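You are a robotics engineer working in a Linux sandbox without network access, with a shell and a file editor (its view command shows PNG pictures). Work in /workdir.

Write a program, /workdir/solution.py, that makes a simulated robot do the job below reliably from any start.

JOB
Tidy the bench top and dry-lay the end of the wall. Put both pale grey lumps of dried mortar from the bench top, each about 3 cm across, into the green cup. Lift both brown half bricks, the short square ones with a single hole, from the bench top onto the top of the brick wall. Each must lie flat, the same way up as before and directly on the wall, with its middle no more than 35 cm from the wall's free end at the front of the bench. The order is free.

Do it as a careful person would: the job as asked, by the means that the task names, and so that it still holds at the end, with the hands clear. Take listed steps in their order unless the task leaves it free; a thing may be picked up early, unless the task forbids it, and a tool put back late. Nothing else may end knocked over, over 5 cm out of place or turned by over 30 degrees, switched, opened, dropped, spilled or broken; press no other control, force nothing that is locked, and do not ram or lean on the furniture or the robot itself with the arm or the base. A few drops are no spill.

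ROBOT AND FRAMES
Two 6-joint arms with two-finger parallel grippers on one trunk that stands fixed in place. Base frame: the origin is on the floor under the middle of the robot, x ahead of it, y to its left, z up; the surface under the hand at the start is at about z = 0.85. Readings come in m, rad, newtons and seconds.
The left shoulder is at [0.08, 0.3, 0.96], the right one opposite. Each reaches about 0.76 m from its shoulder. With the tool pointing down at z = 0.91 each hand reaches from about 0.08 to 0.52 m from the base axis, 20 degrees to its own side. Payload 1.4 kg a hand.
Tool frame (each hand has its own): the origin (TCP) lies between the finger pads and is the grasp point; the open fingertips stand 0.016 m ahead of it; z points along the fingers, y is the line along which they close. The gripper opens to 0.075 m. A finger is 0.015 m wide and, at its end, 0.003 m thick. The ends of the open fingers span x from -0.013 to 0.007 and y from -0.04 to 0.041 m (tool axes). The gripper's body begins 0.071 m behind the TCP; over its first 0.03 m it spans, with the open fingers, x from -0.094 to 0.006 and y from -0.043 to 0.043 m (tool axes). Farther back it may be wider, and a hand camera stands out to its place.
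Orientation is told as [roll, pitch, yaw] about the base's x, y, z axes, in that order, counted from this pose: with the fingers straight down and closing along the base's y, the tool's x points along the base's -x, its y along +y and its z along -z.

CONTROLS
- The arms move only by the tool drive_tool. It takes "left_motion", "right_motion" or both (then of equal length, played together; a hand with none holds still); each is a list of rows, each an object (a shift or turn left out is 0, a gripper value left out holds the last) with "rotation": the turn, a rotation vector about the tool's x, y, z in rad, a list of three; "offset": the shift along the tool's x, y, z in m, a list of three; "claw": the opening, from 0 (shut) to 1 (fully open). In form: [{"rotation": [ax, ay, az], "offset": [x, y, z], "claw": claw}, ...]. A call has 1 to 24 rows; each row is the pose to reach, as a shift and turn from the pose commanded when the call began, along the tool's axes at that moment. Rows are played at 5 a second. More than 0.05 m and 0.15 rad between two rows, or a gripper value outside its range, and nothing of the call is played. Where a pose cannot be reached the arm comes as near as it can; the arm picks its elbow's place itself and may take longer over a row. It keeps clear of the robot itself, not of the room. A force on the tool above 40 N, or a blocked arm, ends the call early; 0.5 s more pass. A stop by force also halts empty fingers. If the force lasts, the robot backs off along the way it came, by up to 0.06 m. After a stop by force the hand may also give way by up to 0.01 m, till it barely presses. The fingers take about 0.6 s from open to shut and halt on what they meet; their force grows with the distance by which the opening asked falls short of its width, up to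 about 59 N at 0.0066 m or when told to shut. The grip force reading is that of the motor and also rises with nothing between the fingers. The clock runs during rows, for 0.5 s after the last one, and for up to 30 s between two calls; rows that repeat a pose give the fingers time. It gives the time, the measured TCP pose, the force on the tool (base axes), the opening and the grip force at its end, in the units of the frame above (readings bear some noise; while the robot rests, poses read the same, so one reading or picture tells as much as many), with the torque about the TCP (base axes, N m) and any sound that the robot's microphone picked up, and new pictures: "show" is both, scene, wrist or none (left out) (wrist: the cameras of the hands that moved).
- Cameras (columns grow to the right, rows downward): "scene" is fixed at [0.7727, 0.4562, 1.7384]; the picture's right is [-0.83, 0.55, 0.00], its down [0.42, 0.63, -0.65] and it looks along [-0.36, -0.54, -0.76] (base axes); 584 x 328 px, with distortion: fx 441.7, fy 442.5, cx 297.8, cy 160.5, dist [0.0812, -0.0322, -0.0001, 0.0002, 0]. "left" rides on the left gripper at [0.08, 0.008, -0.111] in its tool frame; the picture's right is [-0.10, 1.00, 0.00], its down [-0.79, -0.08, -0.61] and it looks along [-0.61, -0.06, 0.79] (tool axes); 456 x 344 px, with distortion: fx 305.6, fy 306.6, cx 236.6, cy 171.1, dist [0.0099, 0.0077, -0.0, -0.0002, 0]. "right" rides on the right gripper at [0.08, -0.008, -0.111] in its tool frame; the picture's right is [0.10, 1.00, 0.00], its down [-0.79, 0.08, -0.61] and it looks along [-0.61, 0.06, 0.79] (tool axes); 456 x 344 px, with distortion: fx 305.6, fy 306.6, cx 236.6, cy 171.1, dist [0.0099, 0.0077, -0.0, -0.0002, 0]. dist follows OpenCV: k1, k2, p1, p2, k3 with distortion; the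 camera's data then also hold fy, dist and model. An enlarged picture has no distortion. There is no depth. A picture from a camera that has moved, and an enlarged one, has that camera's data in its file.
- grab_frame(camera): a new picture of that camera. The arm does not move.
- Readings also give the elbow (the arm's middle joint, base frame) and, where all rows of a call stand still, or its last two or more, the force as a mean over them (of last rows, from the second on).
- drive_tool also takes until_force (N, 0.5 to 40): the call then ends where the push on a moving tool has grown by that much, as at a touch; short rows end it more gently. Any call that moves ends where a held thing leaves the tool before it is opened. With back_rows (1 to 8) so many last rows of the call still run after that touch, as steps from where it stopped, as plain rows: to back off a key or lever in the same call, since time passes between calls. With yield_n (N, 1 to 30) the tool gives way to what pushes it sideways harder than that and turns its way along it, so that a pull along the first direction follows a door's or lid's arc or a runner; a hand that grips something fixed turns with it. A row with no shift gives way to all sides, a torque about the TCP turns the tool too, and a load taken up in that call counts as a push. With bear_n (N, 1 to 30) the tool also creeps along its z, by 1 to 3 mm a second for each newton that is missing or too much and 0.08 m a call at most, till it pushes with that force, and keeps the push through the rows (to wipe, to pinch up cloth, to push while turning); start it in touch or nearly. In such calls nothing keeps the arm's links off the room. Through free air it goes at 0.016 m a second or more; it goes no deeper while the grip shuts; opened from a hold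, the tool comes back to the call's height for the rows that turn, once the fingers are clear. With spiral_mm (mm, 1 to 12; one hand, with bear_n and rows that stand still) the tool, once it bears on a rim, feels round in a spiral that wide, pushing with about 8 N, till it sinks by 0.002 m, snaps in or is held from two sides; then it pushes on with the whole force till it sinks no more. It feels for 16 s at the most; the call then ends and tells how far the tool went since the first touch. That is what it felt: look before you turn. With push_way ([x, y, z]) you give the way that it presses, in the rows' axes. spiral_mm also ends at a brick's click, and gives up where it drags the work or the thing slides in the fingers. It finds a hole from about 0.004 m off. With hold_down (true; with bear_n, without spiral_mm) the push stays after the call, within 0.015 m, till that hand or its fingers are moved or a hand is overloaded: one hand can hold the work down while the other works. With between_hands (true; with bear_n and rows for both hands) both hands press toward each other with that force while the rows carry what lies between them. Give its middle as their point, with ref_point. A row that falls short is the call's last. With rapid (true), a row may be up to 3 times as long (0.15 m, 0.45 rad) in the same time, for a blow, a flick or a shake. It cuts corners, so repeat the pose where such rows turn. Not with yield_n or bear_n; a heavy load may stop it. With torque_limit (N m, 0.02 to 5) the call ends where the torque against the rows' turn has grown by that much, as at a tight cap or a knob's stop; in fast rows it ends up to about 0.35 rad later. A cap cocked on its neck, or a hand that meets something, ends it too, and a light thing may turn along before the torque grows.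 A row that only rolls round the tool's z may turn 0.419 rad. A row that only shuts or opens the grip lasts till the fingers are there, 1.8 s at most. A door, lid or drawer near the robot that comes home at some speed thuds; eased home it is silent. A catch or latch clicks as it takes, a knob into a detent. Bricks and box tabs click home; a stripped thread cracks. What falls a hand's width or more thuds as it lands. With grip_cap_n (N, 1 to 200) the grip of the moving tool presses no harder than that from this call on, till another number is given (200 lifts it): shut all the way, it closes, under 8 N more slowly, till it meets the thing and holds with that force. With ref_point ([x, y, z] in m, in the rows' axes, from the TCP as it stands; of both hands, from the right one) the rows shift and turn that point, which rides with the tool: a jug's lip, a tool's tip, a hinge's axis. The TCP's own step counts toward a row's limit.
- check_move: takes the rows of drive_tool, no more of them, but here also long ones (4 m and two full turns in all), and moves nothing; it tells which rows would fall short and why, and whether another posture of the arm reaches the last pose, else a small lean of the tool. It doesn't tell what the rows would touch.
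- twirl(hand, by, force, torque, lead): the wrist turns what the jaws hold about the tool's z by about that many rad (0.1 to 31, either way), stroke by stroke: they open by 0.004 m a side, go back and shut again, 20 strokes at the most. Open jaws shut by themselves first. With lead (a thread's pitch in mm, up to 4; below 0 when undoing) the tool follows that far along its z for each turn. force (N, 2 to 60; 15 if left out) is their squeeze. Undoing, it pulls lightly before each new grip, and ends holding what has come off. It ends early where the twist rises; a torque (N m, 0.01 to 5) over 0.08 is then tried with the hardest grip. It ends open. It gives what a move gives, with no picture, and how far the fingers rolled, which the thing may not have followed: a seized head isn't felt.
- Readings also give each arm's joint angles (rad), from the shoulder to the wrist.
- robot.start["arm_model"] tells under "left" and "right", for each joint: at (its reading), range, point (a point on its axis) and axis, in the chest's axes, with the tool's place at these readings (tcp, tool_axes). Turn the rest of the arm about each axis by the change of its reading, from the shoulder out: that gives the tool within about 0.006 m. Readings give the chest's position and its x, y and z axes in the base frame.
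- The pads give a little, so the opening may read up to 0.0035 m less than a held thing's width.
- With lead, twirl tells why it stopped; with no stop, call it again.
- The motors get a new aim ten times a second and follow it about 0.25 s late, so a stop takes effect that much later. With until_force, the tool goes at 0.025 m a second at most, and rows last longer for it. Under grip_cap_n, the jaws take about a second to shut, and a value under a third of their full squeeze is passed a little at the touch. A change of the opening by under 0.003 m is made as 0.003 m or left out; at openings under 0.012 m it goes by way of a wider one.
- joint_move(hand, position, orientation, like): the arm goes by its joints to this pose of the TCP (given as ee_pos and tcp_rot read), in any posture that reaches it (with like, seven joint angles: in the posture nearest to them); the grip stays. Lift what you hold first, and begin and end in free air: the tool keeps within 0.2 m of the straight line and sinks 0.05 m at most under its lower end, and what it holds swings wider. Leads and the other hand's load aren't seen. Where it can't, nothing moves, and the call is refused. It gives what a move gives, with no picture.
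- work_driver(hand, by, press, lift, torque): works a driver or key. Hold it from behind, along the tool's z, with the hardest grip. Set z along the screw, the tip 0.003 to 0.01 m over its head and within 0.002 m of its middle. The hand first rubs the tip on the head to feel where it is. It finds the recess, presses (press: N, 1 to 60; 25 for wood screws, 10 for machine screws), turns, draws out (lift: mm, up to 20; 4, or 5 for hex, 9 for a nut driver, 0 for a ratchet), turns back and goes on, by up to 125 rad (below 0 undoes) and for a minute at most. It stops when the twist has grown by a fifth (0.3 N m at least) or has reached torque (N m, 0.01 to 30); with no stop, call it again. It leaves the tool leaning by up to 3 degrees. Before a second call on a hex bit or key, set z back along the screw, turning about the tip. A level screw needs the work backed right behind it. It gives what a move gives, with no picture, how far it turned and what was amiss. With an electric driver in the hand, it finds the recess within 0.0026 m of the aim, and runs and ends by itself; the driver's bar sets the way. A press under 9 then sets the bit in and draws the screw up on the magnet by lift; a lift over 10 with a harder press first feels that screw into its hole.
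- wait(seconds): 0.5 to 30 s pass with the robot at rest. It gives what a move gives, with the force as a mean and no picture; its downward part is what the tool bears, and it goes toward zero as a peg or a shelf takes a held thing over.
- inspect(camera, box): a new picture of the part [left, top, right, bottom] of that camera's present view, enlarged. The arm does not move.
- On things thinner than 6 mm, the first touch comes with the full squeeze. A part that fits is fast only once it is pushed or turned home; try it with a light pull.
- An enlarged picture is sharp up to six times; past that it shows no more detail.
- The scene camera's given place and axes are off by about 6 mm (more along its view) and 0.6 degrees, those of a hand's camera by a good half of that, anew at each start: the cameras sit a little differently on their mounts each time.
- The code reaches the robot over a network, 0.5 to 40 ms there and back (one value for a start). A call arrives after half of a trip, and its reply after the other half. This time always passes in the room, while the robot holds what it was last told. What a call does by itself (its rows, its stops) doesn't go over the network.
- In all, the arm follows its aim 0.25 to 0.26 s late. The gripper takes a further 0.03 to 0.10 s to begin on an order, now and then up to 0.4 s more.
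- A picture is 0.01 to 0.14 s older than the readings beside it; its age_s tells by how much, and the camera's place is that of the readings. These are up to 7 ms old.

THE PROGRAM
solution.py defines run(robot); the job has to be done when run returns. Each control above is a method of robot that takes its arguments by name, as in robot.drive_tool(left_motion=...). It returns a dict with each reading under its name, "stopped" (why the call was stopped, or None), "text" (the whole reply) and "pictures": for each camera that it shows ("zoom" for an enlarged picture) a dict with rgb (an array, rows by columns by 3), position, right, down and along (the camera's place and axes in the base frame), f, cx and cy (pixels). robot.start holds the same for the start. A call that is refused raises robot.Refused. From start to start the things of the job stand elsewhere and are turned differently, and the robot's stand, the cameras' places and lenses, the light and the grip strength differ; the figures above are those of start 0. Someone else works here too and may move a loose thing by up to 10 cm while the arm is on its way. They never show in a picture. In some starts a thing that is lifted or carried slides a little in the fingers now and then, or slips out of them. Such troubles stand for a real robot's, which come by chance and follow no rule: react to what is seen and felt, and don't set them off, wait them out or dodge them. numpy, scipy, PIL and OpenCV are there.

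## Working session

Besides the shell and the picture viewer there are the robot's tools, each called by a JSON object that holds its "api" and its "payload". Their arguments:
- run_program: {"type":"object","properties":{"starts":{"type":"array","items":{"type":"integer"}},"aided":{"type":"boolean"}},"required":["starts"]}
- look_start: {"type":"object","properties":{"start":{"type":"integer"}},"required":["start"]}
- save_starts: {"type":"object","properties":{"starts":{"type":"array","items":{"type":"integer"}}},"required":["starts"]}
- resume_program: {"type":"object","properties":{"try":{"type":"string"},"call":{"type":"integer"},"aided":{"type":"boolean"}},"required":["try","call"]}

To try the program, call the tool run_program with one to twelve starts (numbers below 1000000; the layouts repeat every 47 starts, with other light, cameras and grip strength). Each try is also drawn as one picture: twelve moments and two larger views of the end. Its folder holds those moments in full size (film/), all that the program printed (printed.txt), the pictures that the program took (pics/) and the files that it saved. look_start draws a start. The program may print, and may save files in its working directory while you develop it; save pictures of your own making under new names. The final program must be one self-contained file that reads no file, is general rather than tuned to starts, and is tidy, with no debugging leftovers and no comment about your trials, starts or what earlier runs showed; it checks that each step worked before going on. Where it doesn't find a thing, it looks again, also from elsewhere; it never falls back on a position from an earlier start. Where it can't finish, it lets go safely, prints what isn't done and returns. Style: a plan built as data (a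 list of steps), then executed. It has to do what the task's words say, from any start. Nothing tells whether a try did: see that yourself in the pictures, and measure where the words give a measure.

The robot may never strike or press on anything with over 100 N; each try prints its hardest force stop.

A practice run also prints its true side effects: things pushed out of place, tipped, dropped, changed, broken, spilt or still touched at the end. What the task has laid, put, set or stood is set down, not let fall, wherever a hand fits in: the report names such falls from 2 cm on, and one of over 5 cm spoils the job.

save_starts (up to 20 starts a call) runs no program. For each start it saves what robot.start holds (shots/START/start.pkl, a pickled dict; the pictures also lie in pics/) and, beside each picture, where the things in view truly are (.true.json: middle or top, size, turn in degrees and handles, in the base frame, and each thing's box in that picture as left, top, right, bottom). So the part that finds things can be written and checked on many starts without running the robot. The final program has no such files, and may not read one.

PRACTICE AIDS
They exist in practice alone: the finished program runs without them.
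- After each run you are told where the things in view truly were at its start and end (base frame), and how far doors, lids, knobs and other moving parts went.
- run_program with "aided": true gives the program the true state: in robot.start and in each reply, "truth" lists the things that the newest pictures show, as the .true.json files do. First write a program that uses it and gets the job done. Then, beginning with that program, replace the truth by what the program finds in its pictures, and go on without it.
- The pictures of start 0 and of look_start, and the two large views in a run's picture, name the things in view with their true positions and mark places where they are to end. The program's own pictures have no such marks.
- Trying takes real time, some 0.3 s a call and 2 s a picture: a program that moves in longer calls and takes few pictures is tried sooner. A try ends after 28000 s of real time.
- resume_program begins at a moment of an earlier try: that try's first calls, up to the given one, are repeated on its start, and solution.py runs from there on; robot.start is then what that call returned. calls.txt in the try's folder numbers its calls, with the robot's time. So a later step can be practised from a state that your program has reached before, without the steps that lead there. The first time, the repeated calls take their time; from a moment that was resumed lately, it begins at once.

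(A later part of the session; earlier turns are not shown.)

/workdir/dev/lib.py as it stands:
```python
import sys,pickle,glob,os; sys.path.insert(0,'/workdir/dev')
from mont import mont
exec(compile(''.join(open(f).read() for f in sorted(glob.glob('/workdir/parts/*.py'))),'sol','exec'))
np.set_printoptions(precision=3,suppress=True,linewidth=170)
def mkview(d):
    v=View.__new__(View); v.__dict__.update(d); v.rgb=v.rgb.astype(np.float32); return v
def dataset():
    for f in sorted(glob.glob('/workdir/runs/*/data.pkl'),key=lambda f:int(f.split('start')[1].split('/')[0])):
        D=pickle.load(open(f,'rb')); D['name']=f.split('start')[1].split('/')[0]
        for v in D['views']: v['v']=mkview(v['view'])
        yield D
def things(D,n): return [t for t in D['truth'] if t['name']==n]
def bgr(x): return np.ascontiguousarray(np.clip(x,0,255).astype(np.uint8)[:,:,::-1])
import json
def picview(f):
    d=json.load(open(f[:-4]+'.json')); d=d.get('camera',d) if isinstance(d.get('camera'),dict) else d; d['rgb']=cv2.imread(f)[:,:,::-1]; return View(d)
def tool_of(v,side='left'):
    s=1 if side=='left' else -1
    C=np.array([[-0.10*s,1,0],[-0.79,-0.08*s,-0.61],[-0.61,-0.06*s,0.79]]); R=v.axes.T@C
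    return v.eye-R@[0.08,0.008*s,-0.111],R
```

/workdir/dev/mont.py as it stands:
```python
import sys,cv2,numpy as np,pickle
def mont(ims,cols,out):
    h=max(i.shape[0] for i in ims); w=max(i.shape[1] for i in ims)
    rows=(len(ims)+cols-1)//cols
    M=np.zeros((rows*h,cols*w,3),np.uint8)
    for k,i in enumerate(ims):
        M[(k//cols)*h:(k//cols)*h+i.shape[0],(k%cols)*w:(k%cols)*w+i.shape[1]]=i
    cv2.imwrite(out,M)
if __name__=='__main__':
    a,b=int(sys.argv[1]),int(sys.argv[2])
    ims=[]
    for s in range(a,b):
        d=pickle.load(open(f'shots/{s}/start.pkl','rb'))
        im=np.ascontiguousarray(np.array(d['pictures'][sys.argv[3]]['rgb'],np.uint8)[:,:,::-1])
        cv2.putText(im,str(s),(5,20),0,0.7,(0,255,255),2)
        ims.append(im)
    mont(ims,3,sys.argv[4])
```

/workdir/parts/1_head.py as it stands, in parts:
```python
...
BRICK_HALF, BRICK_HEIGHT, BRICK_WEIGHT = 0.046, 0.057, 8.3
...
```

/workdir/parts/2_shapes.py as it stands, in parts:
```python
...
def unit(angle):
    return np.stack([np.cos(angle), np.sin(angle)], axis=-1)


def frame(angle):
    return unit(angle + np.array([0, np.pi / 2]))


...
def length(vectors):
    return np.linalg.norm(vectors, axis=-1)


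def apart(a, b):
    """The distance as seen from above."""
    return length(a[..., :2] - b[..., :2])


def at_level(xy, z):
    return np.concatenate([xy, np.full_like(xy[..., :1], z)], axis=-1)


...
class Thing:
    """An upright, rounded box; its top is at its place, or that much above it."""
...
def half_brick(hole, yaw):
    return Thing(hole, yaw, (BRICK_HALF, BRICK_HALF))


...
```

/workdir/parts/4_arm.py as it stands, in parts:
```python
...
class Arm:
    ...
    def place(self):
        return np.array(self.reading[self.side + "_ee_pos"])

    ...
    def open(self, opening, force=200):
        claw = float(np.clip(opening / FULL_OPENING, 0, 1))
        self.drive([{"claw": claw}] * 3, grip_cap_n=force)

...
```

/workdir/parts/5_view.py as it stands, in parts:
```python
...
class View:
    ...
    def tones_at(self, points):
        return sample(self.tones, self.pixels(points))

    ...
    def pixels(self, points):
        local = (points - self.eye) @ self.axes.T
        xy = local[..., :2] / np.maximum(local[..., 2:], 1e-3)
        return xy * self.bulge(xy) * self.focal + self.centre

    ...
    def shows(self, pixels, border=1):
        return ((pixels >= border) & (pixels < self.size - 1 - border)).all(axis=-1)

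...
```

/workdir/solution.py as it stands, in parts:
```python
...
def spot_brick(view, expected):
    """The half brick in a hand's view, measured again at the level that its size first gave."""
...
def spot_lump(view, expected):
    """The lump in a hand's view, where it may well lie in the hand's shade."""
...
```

View /workdir/dev/m.png

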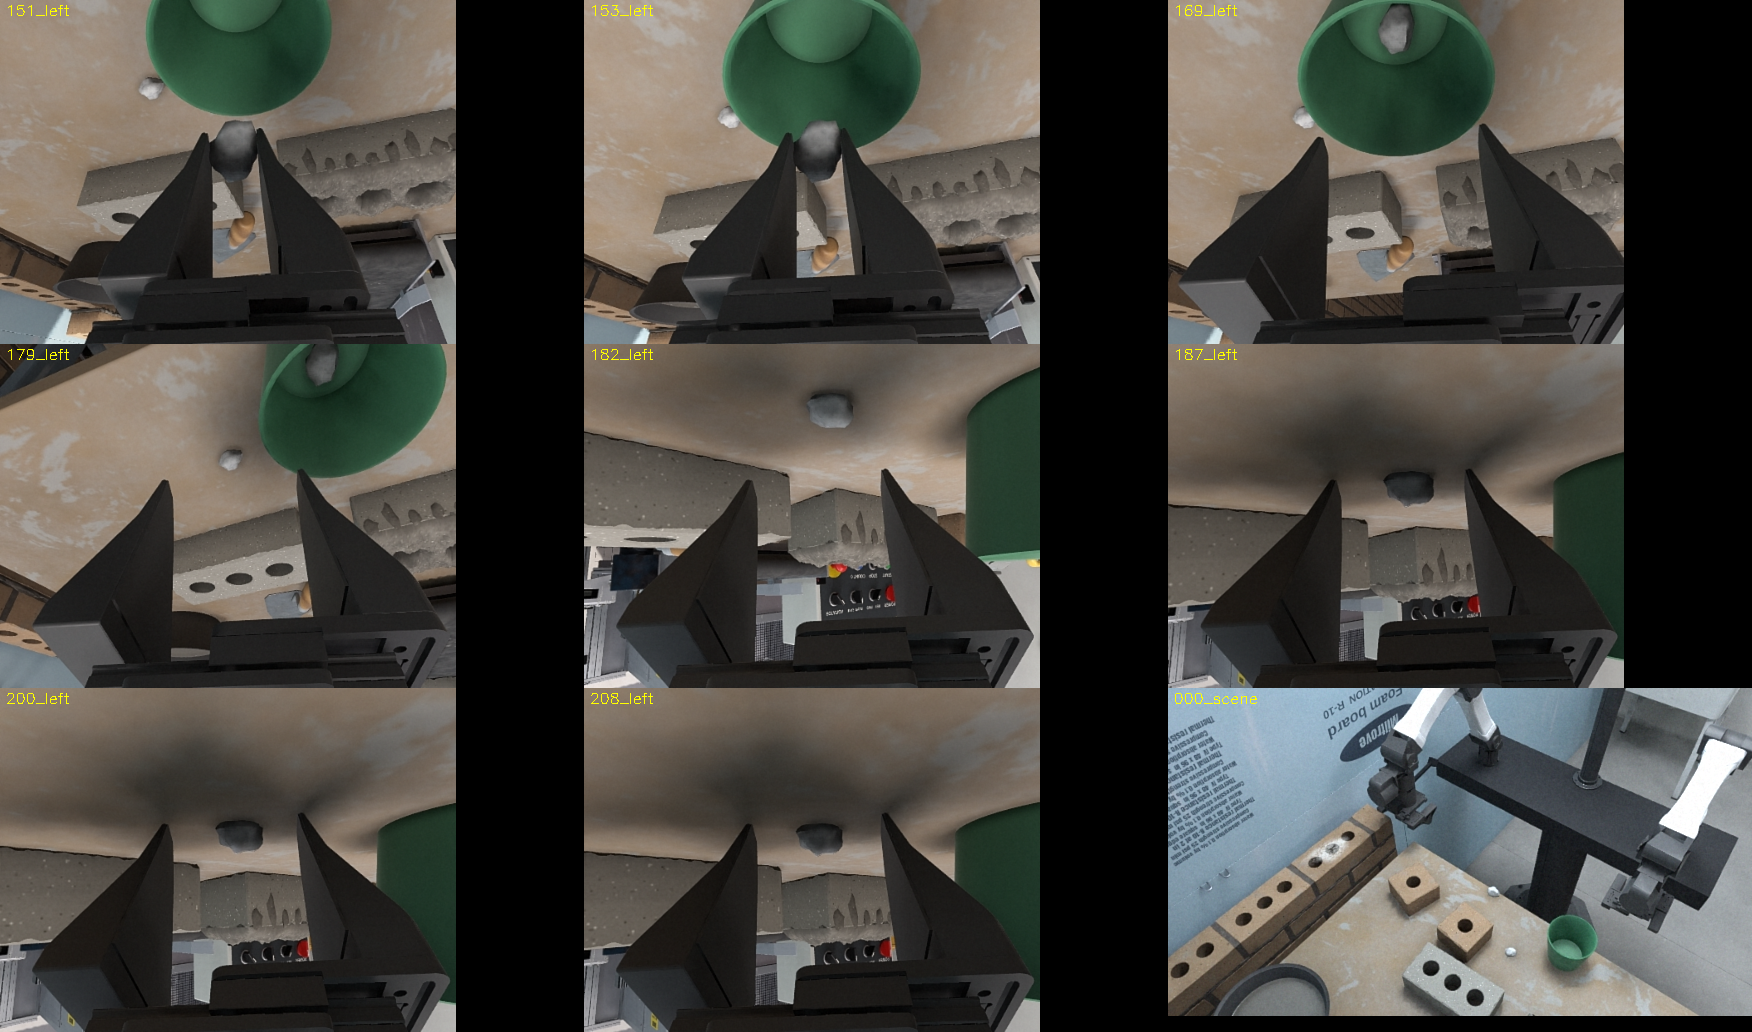

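```bash
cd /workdir; cat > dev/t8.py <<'E'
exec(open('/workdir/dev/lib.py').read())
def crossing(sights, z, w):
    rows=[np.eye(3)-np.outer(d,d)/(d@d) for d in (p-e for e,p in sights)]
    A=np.vstack(rows+[[0,0,w]]); b=np.r_[np.concatenate([r@p for r,(e,p) in zip(rows,sights)]),w*z]
    return np.linalg.lstsq(A,b,rcond=None)[0]
D='/workdir/runs/015_start26/pics/'
for ids,p in (((182,187,200,208),[0.575,0.12,0.860]),((130,136,144),[0.469,0.003,0.860])):
    S=[]
    for i in ids:
        v=picview(D+f'{i}_left.png'); l=spot_lump(v,Thing(np.array(p))); S.append((v.eye,l.place))
        print(i,l.place,*[crossing(S,0.860,w) for w in (0.01,0.15,0.3,1)])
E
python3 dev/t8.py; grep -n -E '^(=====|!!!!!|survey|spotted|close|cup room)' runs/015_start8/notes.txt | cut -c1-300 | head -40;  grep -n -E '^(=====|!!!!!|survey|spotted)' runs/015_start17/notes.txt | cut -c1-300 | head -40
```

```text
182 [0.576 0.12  0.86 ] [0.576 0.12  0.86 ] [0.576 0.12  0.86 ] [0.576 0.12  0.86 ] [0.576 0.12  0.86 ]
187 [0.569 0.115 0.86 ] [0.583 0.127 0.854] [0.582 0.126 0.855] [0.58  0.124 0.856] [0.576 0.12  0.859]
200 [0.568 0.113 0.86 ] [0.583 0.127 0.854] [0.583 0.126 0.854] [0.581 0.125 0.855] [0.576 0.12  0.859]
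208 [0.567 0.111 0.86 ] [0.584 0.127 0.854] [0.583 0.126 0.854] [0.582 0.125 0.855] [0.576 0.12  0.858]
130 [ 0.469 -0.     0.86 ] [ 0.469 -0.     0.86 ] [ 0.469 -0.     0.86 ] [ 0.469 -0.     0.86 ] [ 0.469 -0.     0.86 ]
136 [0.469 0.005 0.86 ] [ 0.474 -0.01   0.847] [ 0.472 -0.005  0.852] [ 0.471 -0.001  0.857] [0.47  0.002 0.86 ]
144 [0.469 0.004 0.86 ] [ 0.473 -0.007  0.851] [ 0.472 -0.004  0.853] [ 0.471 -0.001  0.856] [0.47  0.002 0.859]
1:===== gauge the wall's end
9:===== lay the first half brick on the wall
10:survey {'bricks': [[0.716, -0.108, 0.907], [0.563, -0.219, 0.907]], 'lumps': [[0.644, 0.067, 0.859], [0.548, -0.047, 0.859]], 'cups': [[0.599, 0.259, 0.935]], 'blocks': [[0.747, 0.101, 0.907], [0.749, 0.046, 0.907], [0.752, 0.296, 0.925]]}
14:spotted [ 0.561  -0.2106  0.9123] 0.4363 mapped [ 0.5631 -0.2189  0.907 ]
17:spotted [ 0.5582 -0.21    0.9111] 0.4538 mapped [ 0.5631 -0.2189  0.907 ]
33:===== lay the second half brick on the wall
34:survey {'bricks': [[0.716, -0.108, 0.907]], 'lumps': [[0.644, 0.067, 0.859], [0.548, -0.047, 0.859]], 'cups': [[0.599, 0.259, 0.935]], 'blocks': [[0.747, 0.101, 0.907], [0.749, 0.046, 0.907], [0.752, 0.296, 0.925]]}
38:spotted [ 0.7092 -0.0992  0.9235] 0.9599 mapped [ 0.7155 -0.1083  0.907 ]
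42:spotted [ 0.7111 -0.0974  0.9203] 1.0123 mapped [ 0.7155 -0.1083  0.907 ]
54:===== lay the second half brick on the wall
55:survey {'bricks': [[0.629, -0.134, 0.907]], 'lumps': [[0.644, 0.067, 0.859], [0.548, -0.047, 0.859]], 'cups': [[0.599, 0.259, 0.935]], 'blocks': [[0.747, 0.101, 0.907], [0.749, 0.046, 0.907], [0.753, 0.295, 0.925]]}
59:spotted [ 0.6249 -0.1235  0.918 ] 0.9425 mapped [ 0.6294 -0.1337  0.907 ]
64:spotted [ 0.625  -0.1231  0.9172] 0.9599 mapped [ 0.6294 -0.1337  0.907 ]
81:===== lay the second half brick on the wall
82:survey {'bricks': [[0.535, -0.163, 0.907]], 'lumps': [[0.644, 0.067, 0.859], [0.548, -0.047, 0.859]], 'cups': [[0.599, 0.259, 0.935]], 'blocks': [[0.747, 0.101, 0.907], [0.749, 0.046, 0.907], [0.753, 0.295, 0.925]]}
86:spotted [ 0.5274 -0.1548  0.9175] 0.9948 mapped [ 0.5348 -0.1628  0.907 ]
87:!!!!! there is no room or reach for the hand
89:===== lay the second half brick on the wall
90:survey {'bricks': [[0.535, -0.163, 0.907]], 'lumps': [[0.644, 0.067, 0.859], [0.548, -0.047, 0.859]], 'cups': [[0.599, 0.259, 0.935]], 'blocks': [[0.747, 0.101, 0.907], [0.749, 0.046, 0.907], [0.753, 0.295, 0.925]]}
94:spotted [ 0.525  -0.1559  0.9208] 1.0123 mapped [ 0.5348 -0.1628  0.907 ]
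95:!!!!! there is no room or reach for the hand
97:===== lay the second half brick on the wall
98:survey {'bricks': [[0.535, -0.163, 0.907]], 'lumps': [[0.644, 0.067, 0.859], [0.548, -0.047, 0.859]], 'cups': [[0.599, 0.259, 0.935]], 'blocks': [[0.747, 0.101, 0.907], [0.749, 0.046, 0.907], [0.752, 0.296, 0.925]]}
103:survey {'bricks': [[0.535, -0.163, 0.907]], 'lumps': [[0.644, 0.067, 0.859], [0.548, -0.047, 0.859]], 'cups': [[0.599, 0.259, 0.935]], 'blocks': [[0.747, 0.101, 0.907], [0.749, 0.046, 0.907], [0.752, 0.296, 0.925], [0.808, 0.088, 0.907], [0.81, 0.152, 0.907]]}
108:survey {'bricks': [[0.535, -0.163, 0.907]], 'lumps': [[0.644, 0.067, 0.859], [0.548, -0.047, 0.859], [0.509, -0.036, 0.859]], 'cups': [[0.599, 0.259, 0.935]], 'blocks': [[0.747, 0.101, 0.907], [0.749, 0.046, 0.907], [0.752, 0.296, 0.925], [0.808, 0.088, 0.907], [0.81, 0.152, 0.907], [0.688, 0.10
113:survey {'bricks': [[0.535, -0.163, 0.907]], 'lumps': [[0.644, 0.067, 0.859], [0.548, -0.047, 0.859], [0.509, -0.036, 0.859]], 'cups': [[0.599, 0.259, 0.935]], 'blocks': [[0.747, 0.101, 0.907], [0.749, 0.046, 0.907], [0.752, 0.296, 0.925], [0.808, 0.088, 0.907], [0.81, 0.152, 0.907], [0.688, 0.10
118:survey {'bricks': [[0.535, -0.163, 0.907]], 'lumps': [[0.644, 0.067, 0.859], [0.548, -0.047, 0.859], [0.509, -0.036, 0.859], [0.598, 0.07, 0.859]], 'cups': [[0.599, 0.259, 0.935], [0.568, 0.257, 0.935]], 'blocks': [[0.747, 0.101, 0.907], [0.749, 0.046, 0.907], [0.752, 0.296, 0.925], [0.808, 0.08
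123:survey {'bricks': [[0.535, -0.163, 0.907]], 'lumps': [[0.644, 0.067, 0.859], [0.548, -0.047, 0.859], [0.509, -0.036, 0.859], [0.598, 0.07, 0.859]], 'cups': [[0.599, 0.259, 0.935], [0.568, 0.257, 0.935]], 'blocks': [[0.747, 0.101, 0.907], [0.749, 0.046, 0.907], [0.752, 0.296, 0.925], [0.808, 0.08
130:survey {'bricks': [[0.535, -0.163, 0.907]], 'lumps': [[0.644, 0.067, 0.859], [0.548, -0.047, 0.859], [0.509, -0.036, 0.859], [0.598, 0.07, 0.859]], 'cups': [[0.599, 0.259, 0.935], [0.568, 0.257, 0.935]], 'blocks': [[0.747, 0.101, 0.907], [0.749, 0.046, 0.907], [0.752, 0.296, 0.925], [0.808, 0.08
134:spotted [ 0.5298 -0.1535  0.9143] 0.9948 mapped [ 0.5348 -0.1627  0.907 ]
137:spotted [ 0.5301 -0.153   0.9114] 0.9774 mapped [ 0.5348 -0.1627  0.907 ]
148:===== put the first lump into the cup
149:survey {'bricks': [[0.531, -0.168, 0.907]], 'lumps': [[0.644, 0.067, 0.859], [0.548, -0.047, 0.859]], 'cups': [[0.599, 0.259, 0.935]], 'blocks': [[0.747, 0.101, 0.907], [0.749, 0.046, 0.907], [0.752, 0.296, 0.925]]}
150:cup room 0.0028 0.024 0.018
151:cup room -0.0025 0.008 -0.003
156:spotted [ 0.5287 -0.033   0.859 ] -1.1085 mapped [ 0.5478 -0.0474  0.859 ]
160:spotted [ 0.5409 -0.0292  0.859 ] -1.2702 mapped [ 0.5478 -0.0474  0.859 ]
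165:spotted [ 0.5417 -0.0307  0.859 ] -1.4281 mapped [ 0.5478 -0.0474  0.859 ]
173:close -0.0005 [ 0.5375 -0.0222  0.8585] [-5.7814  8.8864  0.    ]
185:close -0.0001 [ 0.5364 -0.0207  0.8584] [-1.1647  1.1716  0.    ]
1:===== gauge the wall's end
9:===== lay the first half brick on the wall
10:survey {'bricks': [[0.578, -0.248, 0.907], [0.641, -0.122, 0.907]], 'lumps': [[0.429, -0.011, 0.859], [0.516, 0.039, 0.859]], 'cups': [[0.498, 0.261, 0.935]], 'blocks': [[0.647, 0.01, 0.907], [0.644, 0.065, 0.907], [0.633, 0.264, 0.925], [0.63, 0.319, 0.925]]}
14:spotted [ 0.5773 -0.2631  0.8973] 1.1345 mapped [ 0.5777 -0.2483  0.907 ]
18:spotted [ 0.5399 -0.2317  0.9014] 1.0821 mapped [ 0.5777 -0.2483  0.907 ]
19:!!!!! it is no longer where it was mapped
21:===== lay the first half brick on the wall
22:survey {'bricks': [[0.641, -0.122, 0.907], [0.534, -0.221, 0.907]], 'lumps': [[0.429, -0.011, 0.859], [0.516, 0.039, 0.859]], 'cups': [[0.498, 0.261, 0.935]], 'blocks': [[0.647, 0.01, 0.907], [0.644, 0.065, 0.907], [0.633, 0.264, 0.925], [0.63, 0.319, 0.925]]}
26:spotted [ 0.5328 -0.2347  0.9   ] 1.1519 mapped [ 0.5343 -0.2213  0.907 ]
32:spotted [ 0.5393 -0.2301  0.9009] 1.2392 mapped [ 0.5343 -0.2213  0.907 ]
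38:spotted [ 0.5389 -0.2309  0.9003] 1.1345 mapped [ 0.5343 -0.2213  0.907 ]
41:spotted [ 0.5413 -0.2304  0.9025] 1.2392 mapped [ 0.5343 -0.2213  0.907 ]
45:spotted [ 0.5394 -0.2312  0.9008] 1.1519 mapped [ 0.5343 -0.2213  0.907 ]
50:spotted [ 0.5401 -0.2316  0.9005] 1.2392 mapped [ 0.5343 -0.2213  0.907 ]
54:!!!!! the looks at it do not agree
56:===== lay the first half brick on the wall
57:survey {'bricks': [[0.641, -0.122, 0.907], [0.534, -0.221, 0.907]], 'lumps': [[0.429, -0.011, 0.859], [0.515, 0.039, 0.859]], 'cups': [[0.498, 0.261, 0.935]], 'blocks': [[0.647, 0.01, 0.907], [0.644, 0.065, 0.907], [0.633, 0.264, 0.925], [0.63, 0.319, 0.925]]}
61:spotted [ 0.6406 -0.14    0.8912] 0.0175 mapped [ 0.6406 -0.1225  0.907 ]
62:!!!!! there is no room or reach for the hand
64:===== lay the first half brick on the wall
65:survey {'bricks': [[0.641, -0.122, 0.907], [0.534, -0.221, 0.907]], 'lumps': [[0.429, -0.011, 0.859], [0.516, 0.039, 0.859]], 'cups': [[0.498, 0.261, 0.935]], 'blocks': [[0.647, 0.01, 0.907], [0.644, 0.065, 0.907], [0.633, 0.264, 0.925], [0.63, 0.319, 0.925]]}
69:spotted [ 0.533  -0.2346  0.8996] 1.1519 mapped [ 0.5343 -0.2213  0.907 ]
74:spotted [ 0.5396 -0.2304  0.9007] 1.2392 mapped [ 0.5343 -0.2213  0.907 ]
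77:spotted [ 0.5401 -0.2298  0.9011] 1.2392 mapped [ 0.5343 -0.2213  0.907 ]
99:===== lay the second half brick on the wall
100:survey {'bricks': [[0.641, -0.122, 0.907]], 'lumps': [[0.429, -0.011, 0.859], [0.516, 0.039, 0.859]], 'cups': [[0.498, 0.261, 0.935]], 'blocks': [[0.647, 0.01, 0.907], [0.644, 0.065, 0.907], [0.633, 0.264, 0.925], [0.63, 0.319, 0.925]]}
104:spotted [ 0.6426 -0.1401  0.8932] 0.0 mapped [ 0.6406 -0.1225  0.907 ]
108:spotted [ 0.6521 -0.1349  0.8971] 1.5533 mapped [ 0.6406 -0.1225  0.907 ]
111:spotted [ 0.6527 -0.1325  0.8974] 1.5359 mapped [ 0.6406 -0.1225  0.907 ]
126:===== lay the second half brick on the wall
127:survey {'bricks': [[0.557, -0.147, 0.907]], 'lumps': [[0.429, -0.011, 0.859], [0.516, 0.039, 0.859]], 'cups': [[0.498, 0.261, 0.935]], 'blocks': [[0.647, 0.01, 0.907], [0.644, 0.065, 0.907], [0.633, 0.264, 0.925], [0.63, 0.319, 0.925]]}
131:spotted [ 0.5577 -0.1624  0.8969] 0.0 mapped [ 0.5573 -0.1467  0.907 ]
137:spotted [ 0.5627 -0.1579  0.8994] 1.5184 mapped [ 0.5573 -0.1467  0.907 ]
141:spotted [ 0.564  -0.1572  0.899 ] 0.0698 mapped [ 0.5573 -0.1467  0.907 ]
145:spotted [ 0.5641 -0.1597  0.8983] 1.5184 mapped [ 0.5573 -0.1467  0.907 ]
148:spotted [ 0.5647 -0.1584  0.9021] 1.501 mapped [ 0.5573 -0.1467  0.907 ]
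171:===== put the first lump into the cup
172:survey {'bricks': [], 'lumps': [[0.429, -0.011, 0.859], [0.516, 0.039, 0.859]], 'cups': [[0.498, 0.261, 0.935]], 'blocks': [[0.647, 0.01, 0.907], [0.644, 0.065, 0.907], [0.633, 0.264, 0.925], [0.63, 0.319, 0.925]]}
178:spotted [ 0.4287 -0.0091  0.859 ] -1.9828 mapped [ 0.4293 -0.0111  0.859 ]
182:spotted [ 0.4399 -0.0059  0.859 ] -2.0078 mapped [ 0.4293 -0.0111  0.859 ]
```

```bash
cd /workdir; cat > dev/t9.py <<'E'
exec(open('/workdir/dev/lib.py').read())
D=sys.argv[1]; ims=[]
p=np.array(eval(sys.argv[2]))
for f in sorted(glob.glob(D+'/pics/*_right.png'),key=lambda f:int(os.path.basename(f).split('_')[0])):
    v=picview(f)
    try: b=spot_brick(v,half_brick(p,0))
    except Setback: continue
    if apart(b.place,p)>0.025: continue
    im=bgr(v.rgb); c=b.place+at_level(BRICK_HALF*np.array([[1,1],[1,-1],[-1,-1],[-1,1]])@frame(b.yaw),0)
    for dz in (0,BRICK_HEIGHT): cv2.polylines(im,[v.pixels(c-[0,0,dz]).astype(np.int32)],True,(0,255,0) if dz==0 else (255,0,0),1)
    cv2.putText(im,f'{os.path.basename(f)} {b.yaw:.3f} z{b.place[2]:.4f}',(5,15),0,0.5,(0,255,255),1); ims.append(im)
mont(ims[:8],4,'/workdir/dev/m.png')
E
python3 dev/t9.py runs/015_start17 [0.539,-0.23,0.9]
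```

```text
(no output)
```

View /workdir/dev/m.png

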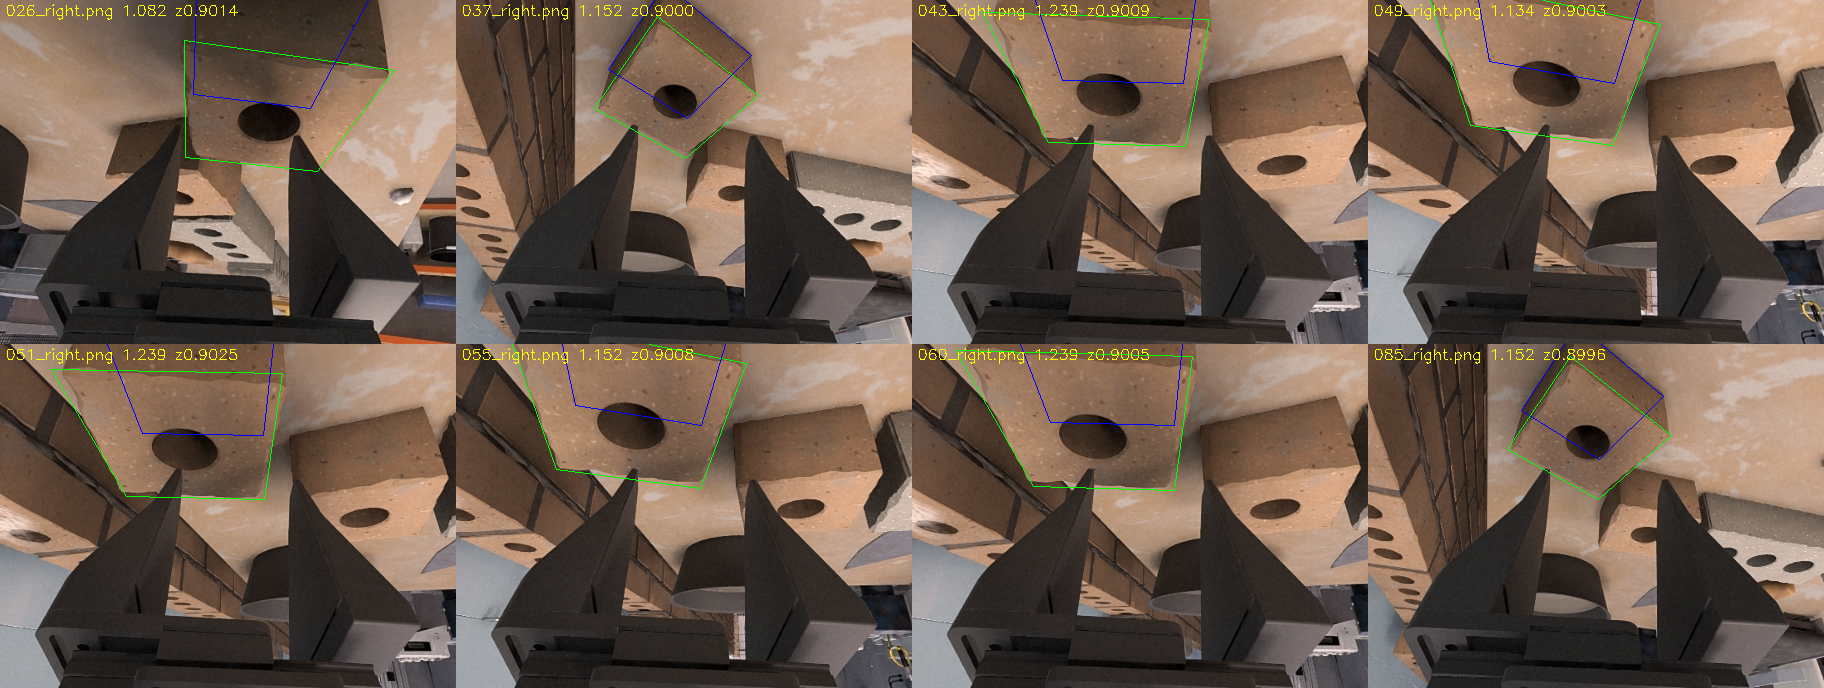

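```bash
cd /workdir; cat > dev/t10.py <<'E'
exec(open('/workdir/dev/lib.py').read())
def outline(view, hole, halves, sm):
    angles = np.radians(np.arange(360))
    out, along = (at_level(unit(angles + turn), 0)[:, None] for turn in (0, np.pi / 2))
    def contrast(half, drop):
        points = hole - [0,0,drop] + half * out + along * np.linspace(-0.04, 0.04, 24)[:, None]
        step = view.tones_at(points - 0.002 * out) - view.tones_at(points + 0.002 * out)
        step = np.clip(step, -0.3, 0.3) * view.shows(view.pixels(points), 4)[..., None]
        return length(step.mean(axis=1))
    facing = out[:, 0] @ (view.eye - hole) > BRICK_HALF
    score = np.max([contrast(h,0) + 0.5 * facing * contrast(h,BRICK_HEIGHT) for h in halves],0)
    from scipy.ndimage import gaussian_filter1d
    score = gaussian_filter1d(score.reshape(4, 90).sum(axis=0), sm, mode='wrap')
    return angles[score.argmax()], score.max() - np.median(score)
V=[((0.046,),1.4),((0.046,),4),((0.045,),4),((0.043,0.045,0.047),2),((0.043,0.045,0.047),3.5)]
for D,p,t in (('015_start17',[0.539,-0.23,0.9],None),('015_start17',[0.564,-0.158,0.9],None),('015_start17',[0.65,-0.135,0.9],3),('015_start8',[0.558,-0.21,0.91],26),('015_start8',[0.71,-0.1,0.92],59),('015_start26',[0.593,-0.149,0.91],73),('015_start1',[0.421,-0.085,0.91],0)):
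  p=np.array(p); print(D,t)
  for f in sorted(glob.glob('/workdir/runs/'+D+'/pics/*_right.png'),key=lambda f:int(os.path.basename(f).split('_')[0]))[:30]:
    v=picview(f)
    try: b=spot_brick(v,half_brick(p,0))
    except Setback: continue
    if apart(b.place,p)>0.02: continue
    print('  ',os.path.basename(f),'  '.join('%3.0f %.2f'%(np.degrees(a),c) for a,c in (outline(v,b.place,*x) for x in V)))
E
python3 dev/t10.py; sed -n '131,148p' runs/015_start8/notes.txt | cut -c1-170
```

```text
015_start17 None
   026_right.png  61 0.22   62 0.17   65 0.13   64 0.32   65 0.29
   037_right.png  66 0.57   66 0.50   66 0.56   67 0.72   67 0.64
   043_right.png  71 0.31   71 0.27   68 0.34   70 0.45   70 0.40
   049_right.png  65 0.22   67 0.17   67 0.22   71 0.34   70 0.32
   051_right.png  71 0.38   70 0.32   69 0.39   70 0.48   69 0.43
   055_right.png  66 0.22   68 0.17   67 0.20   70 0.32   70 0.28
   060_right.png  71 0.35   70 0.31   68 0.37   70 0.46   69 0.41
   085_right.png  67 0.57   66 0.50   67 0.56   67 0.71   67 0.64
   090_right.png  71 0.32   71 0.28   69 0.35   70 0.42   70 0.38
   092_right.png  71 0.27   71 0.24   68 0.29   70 0.39   69 0.35
015_start17 None
   158_right.png   1 0.33    1 0.28    1 0.32    2 0.52    1 0.47
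   164_right.png  87 0.21   88 0.17    1 0.28    1 0.42    1 0.38
   167_right.png   4 0.19    2 0.17    2 0.26    2 0.42    2 0.37
   170_right.png  87 0.21   87 0.17   89 0.17    1 0.30    0 0.28
   173_right.png  85 0.21   85 0.15    1 0.24    1 0.38    1 0.34
015_start17 3
   043_right.png  83 0.28   84 0.22   89 0.31    2 0.47    1 0.45
   049_right.png  86 0.52   88 0.47   88 0.52   89 0.67   88 0.64
   051_right.png  84 0.31   88 0.28   88 0.33    1 0.48    1 0.45
   055_right.png  86 0.47   88 0.42   89 0.47    0 0.65   89 0.62
   060_right.png  85 0.33   88 0.29   88 0.35    1 0.51    1 0.48
   074_right.png   1 0.52    0 0.43   88 0.44    1 0.81    1 0.71
   090_right.png  83 0.28   85 0.23   89 0.32    0 0.47    0 0.44
   092_right.png  86 0.38   88 0.36   89 0.38   88 0.59   88 0.56
   127_right.png   1 0.50    0 0.43   89 0.49    0 0.82    0 0.72
   131_right.png  89 0.47   88 0.40   88 0.37   89 0.57   89 0.51
   133_right.png  88 0.38   86 0.35   87 0.32   88 0.47   88 0.44
015_start8 26
   014_right.png  17 0.23   16 0.20   15 0.17   18 0.24   18 0.22
   026_right.png  25 0.59   25 0.52   24 0.41   25 0.60   25 0.56
   029_right.png  26 0.50   26 0.39   26 0.31   26 0.50   26 0.43
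015_start8 59
   029_right.png  53 0.34   53 0.29   54 0.30   52 0.31   53 0.29
   059_right.png  55 0.44   55 0.39   54 0.37   56 0.43   56 0.40
   062_right.png  58 0.17   59 0.15   60 0.11   58 0.18   58 0.17
015_start26 73
   022_right.png  71 0.87   71 0.74   71 0.80   71 0.89   71 0.80
   028_right.png  72 0.43   72 0.36   72 0.29   73 0.42   73 0.38
015_start1 0
   044_right.png   0 0.80    0 0.64    0 0.62    0 0.76    0 0.68
   048_right.png  89 0.54    0 0.45    0 0.44    0 0.53    0 0.47
    right 3 goal [ 0.24 -0.28  1.    0.1   0.2 ] miss [-2. -0. -2.  3. -8.] w 0.0 F [-1.5, 0.2, -2.0]  
    right 14 goal [ 0.4771 -0.1794  1.      0.2814  0.2   ] miss [-1. -3.  2. -8.  6.] w 0.0 F [-7.2, -2.6, -3.6]  
look [('mortar dropping', [0.54, -0.04, 0.86]), ('mixing cup', [0.588, 0.268, 0.893]), ('mortar dropping', [0.636, 0.073, 0.858]), ('half brick', [0.525, -0.396, 0.922]),
spotted [ 0.5298 -0.1535  0.9143] 0.9948 mapped [ 0.5348 -0.1627  0.907 ]
    right 6 goal [ 0.5252 -0.1549  0.9594  0.3023  0.3   ] miss [-0. -2.  1. -9. -2.] w 0.0 F [2.6, 0.2, 1.0]  
look [('mortar dropping', [0.54, -0.04, 0.86]), ('mixing cup', [0.588, 0.268, 0.893]), ('mortar dropping', [0.636, 0.073, 0.858]), ('half brick', [0.525, -0.396, 0.922]),
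spotted [ 0.5301 -0.153   0.9114] 0.9774 mapped [ 0.5348 -0.1627  0.907 ]
    right 4 goal [ 0.5255 -0.1544  0.9385  0.3031  0.3   ] miss [  1.  -2.  -7.  -8. -17.] w 0.0 F [8.3, 2.3, 1.7]  
    right 2 goal [ 0.5255 -0.1544  0.9385  0.3031  0.3   ] miss [ 0.  0. -0.  1.  0.] w 0.0 F [7.7, 2.3, 1.5]  
    right 6 goal [ 0.5255 -0.1544  0.9115  0.3031  0.3   ] miss [-0.  1.  2.  3.  2.] w 0.0 F [6.4, 1.9, 1.9]  
    right 8 goal [ 0.5255 -0.1544  0.9115  0.3031  0.3   ] miss [ -6.   0.  -5.   2. -19.] w 0.0 F [-0.7, -0.6, 0.2]  
    right 3 goal [ 0.5255 -0.1544  0.9115  0.3031  0.3   ] miss [-2.  1. -3.  8. -1.] w 0.0107 F [0.9, 0.1, 0.5]  
    right 7 goal [ 0.5235 -0.1843  0.9115  0.3031  0.3   ] miss [-3. 23. -2. 37. 21.] w 0.0107 F [3.6, 7.5, 4.0]  
    right 9 goal [ 0.5206 -0.1615  0.9115  0.3031  0.3   ] miss [-1.  3. -1. 11.  9.] w 0.011 F [-6.1, -2.9, -5.3]  
    right 3 goal [ 0.5206 -0.1615  0.9115  0.3031  0.3   ] miss [-1.  3.  3. 11.  9.] w 0.0 F [-3.5, -1.6, -1.5]  
    right 9 goal [ 0.5206 -0.1615  0.9565  0.3031  0.3   ] miss [-1.  2.  9. 11. 25.] w 0.0 F [-6.8, -2.4, -2.0]  
    right 16 goal [ 0.24 -0.28  1.    0.1   0.2 ] miss [ 0.  1.  1.  6. 22.] w 0.0 F [1.6, 1.0, 1.9]  
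===== put the first lump into the cup
```

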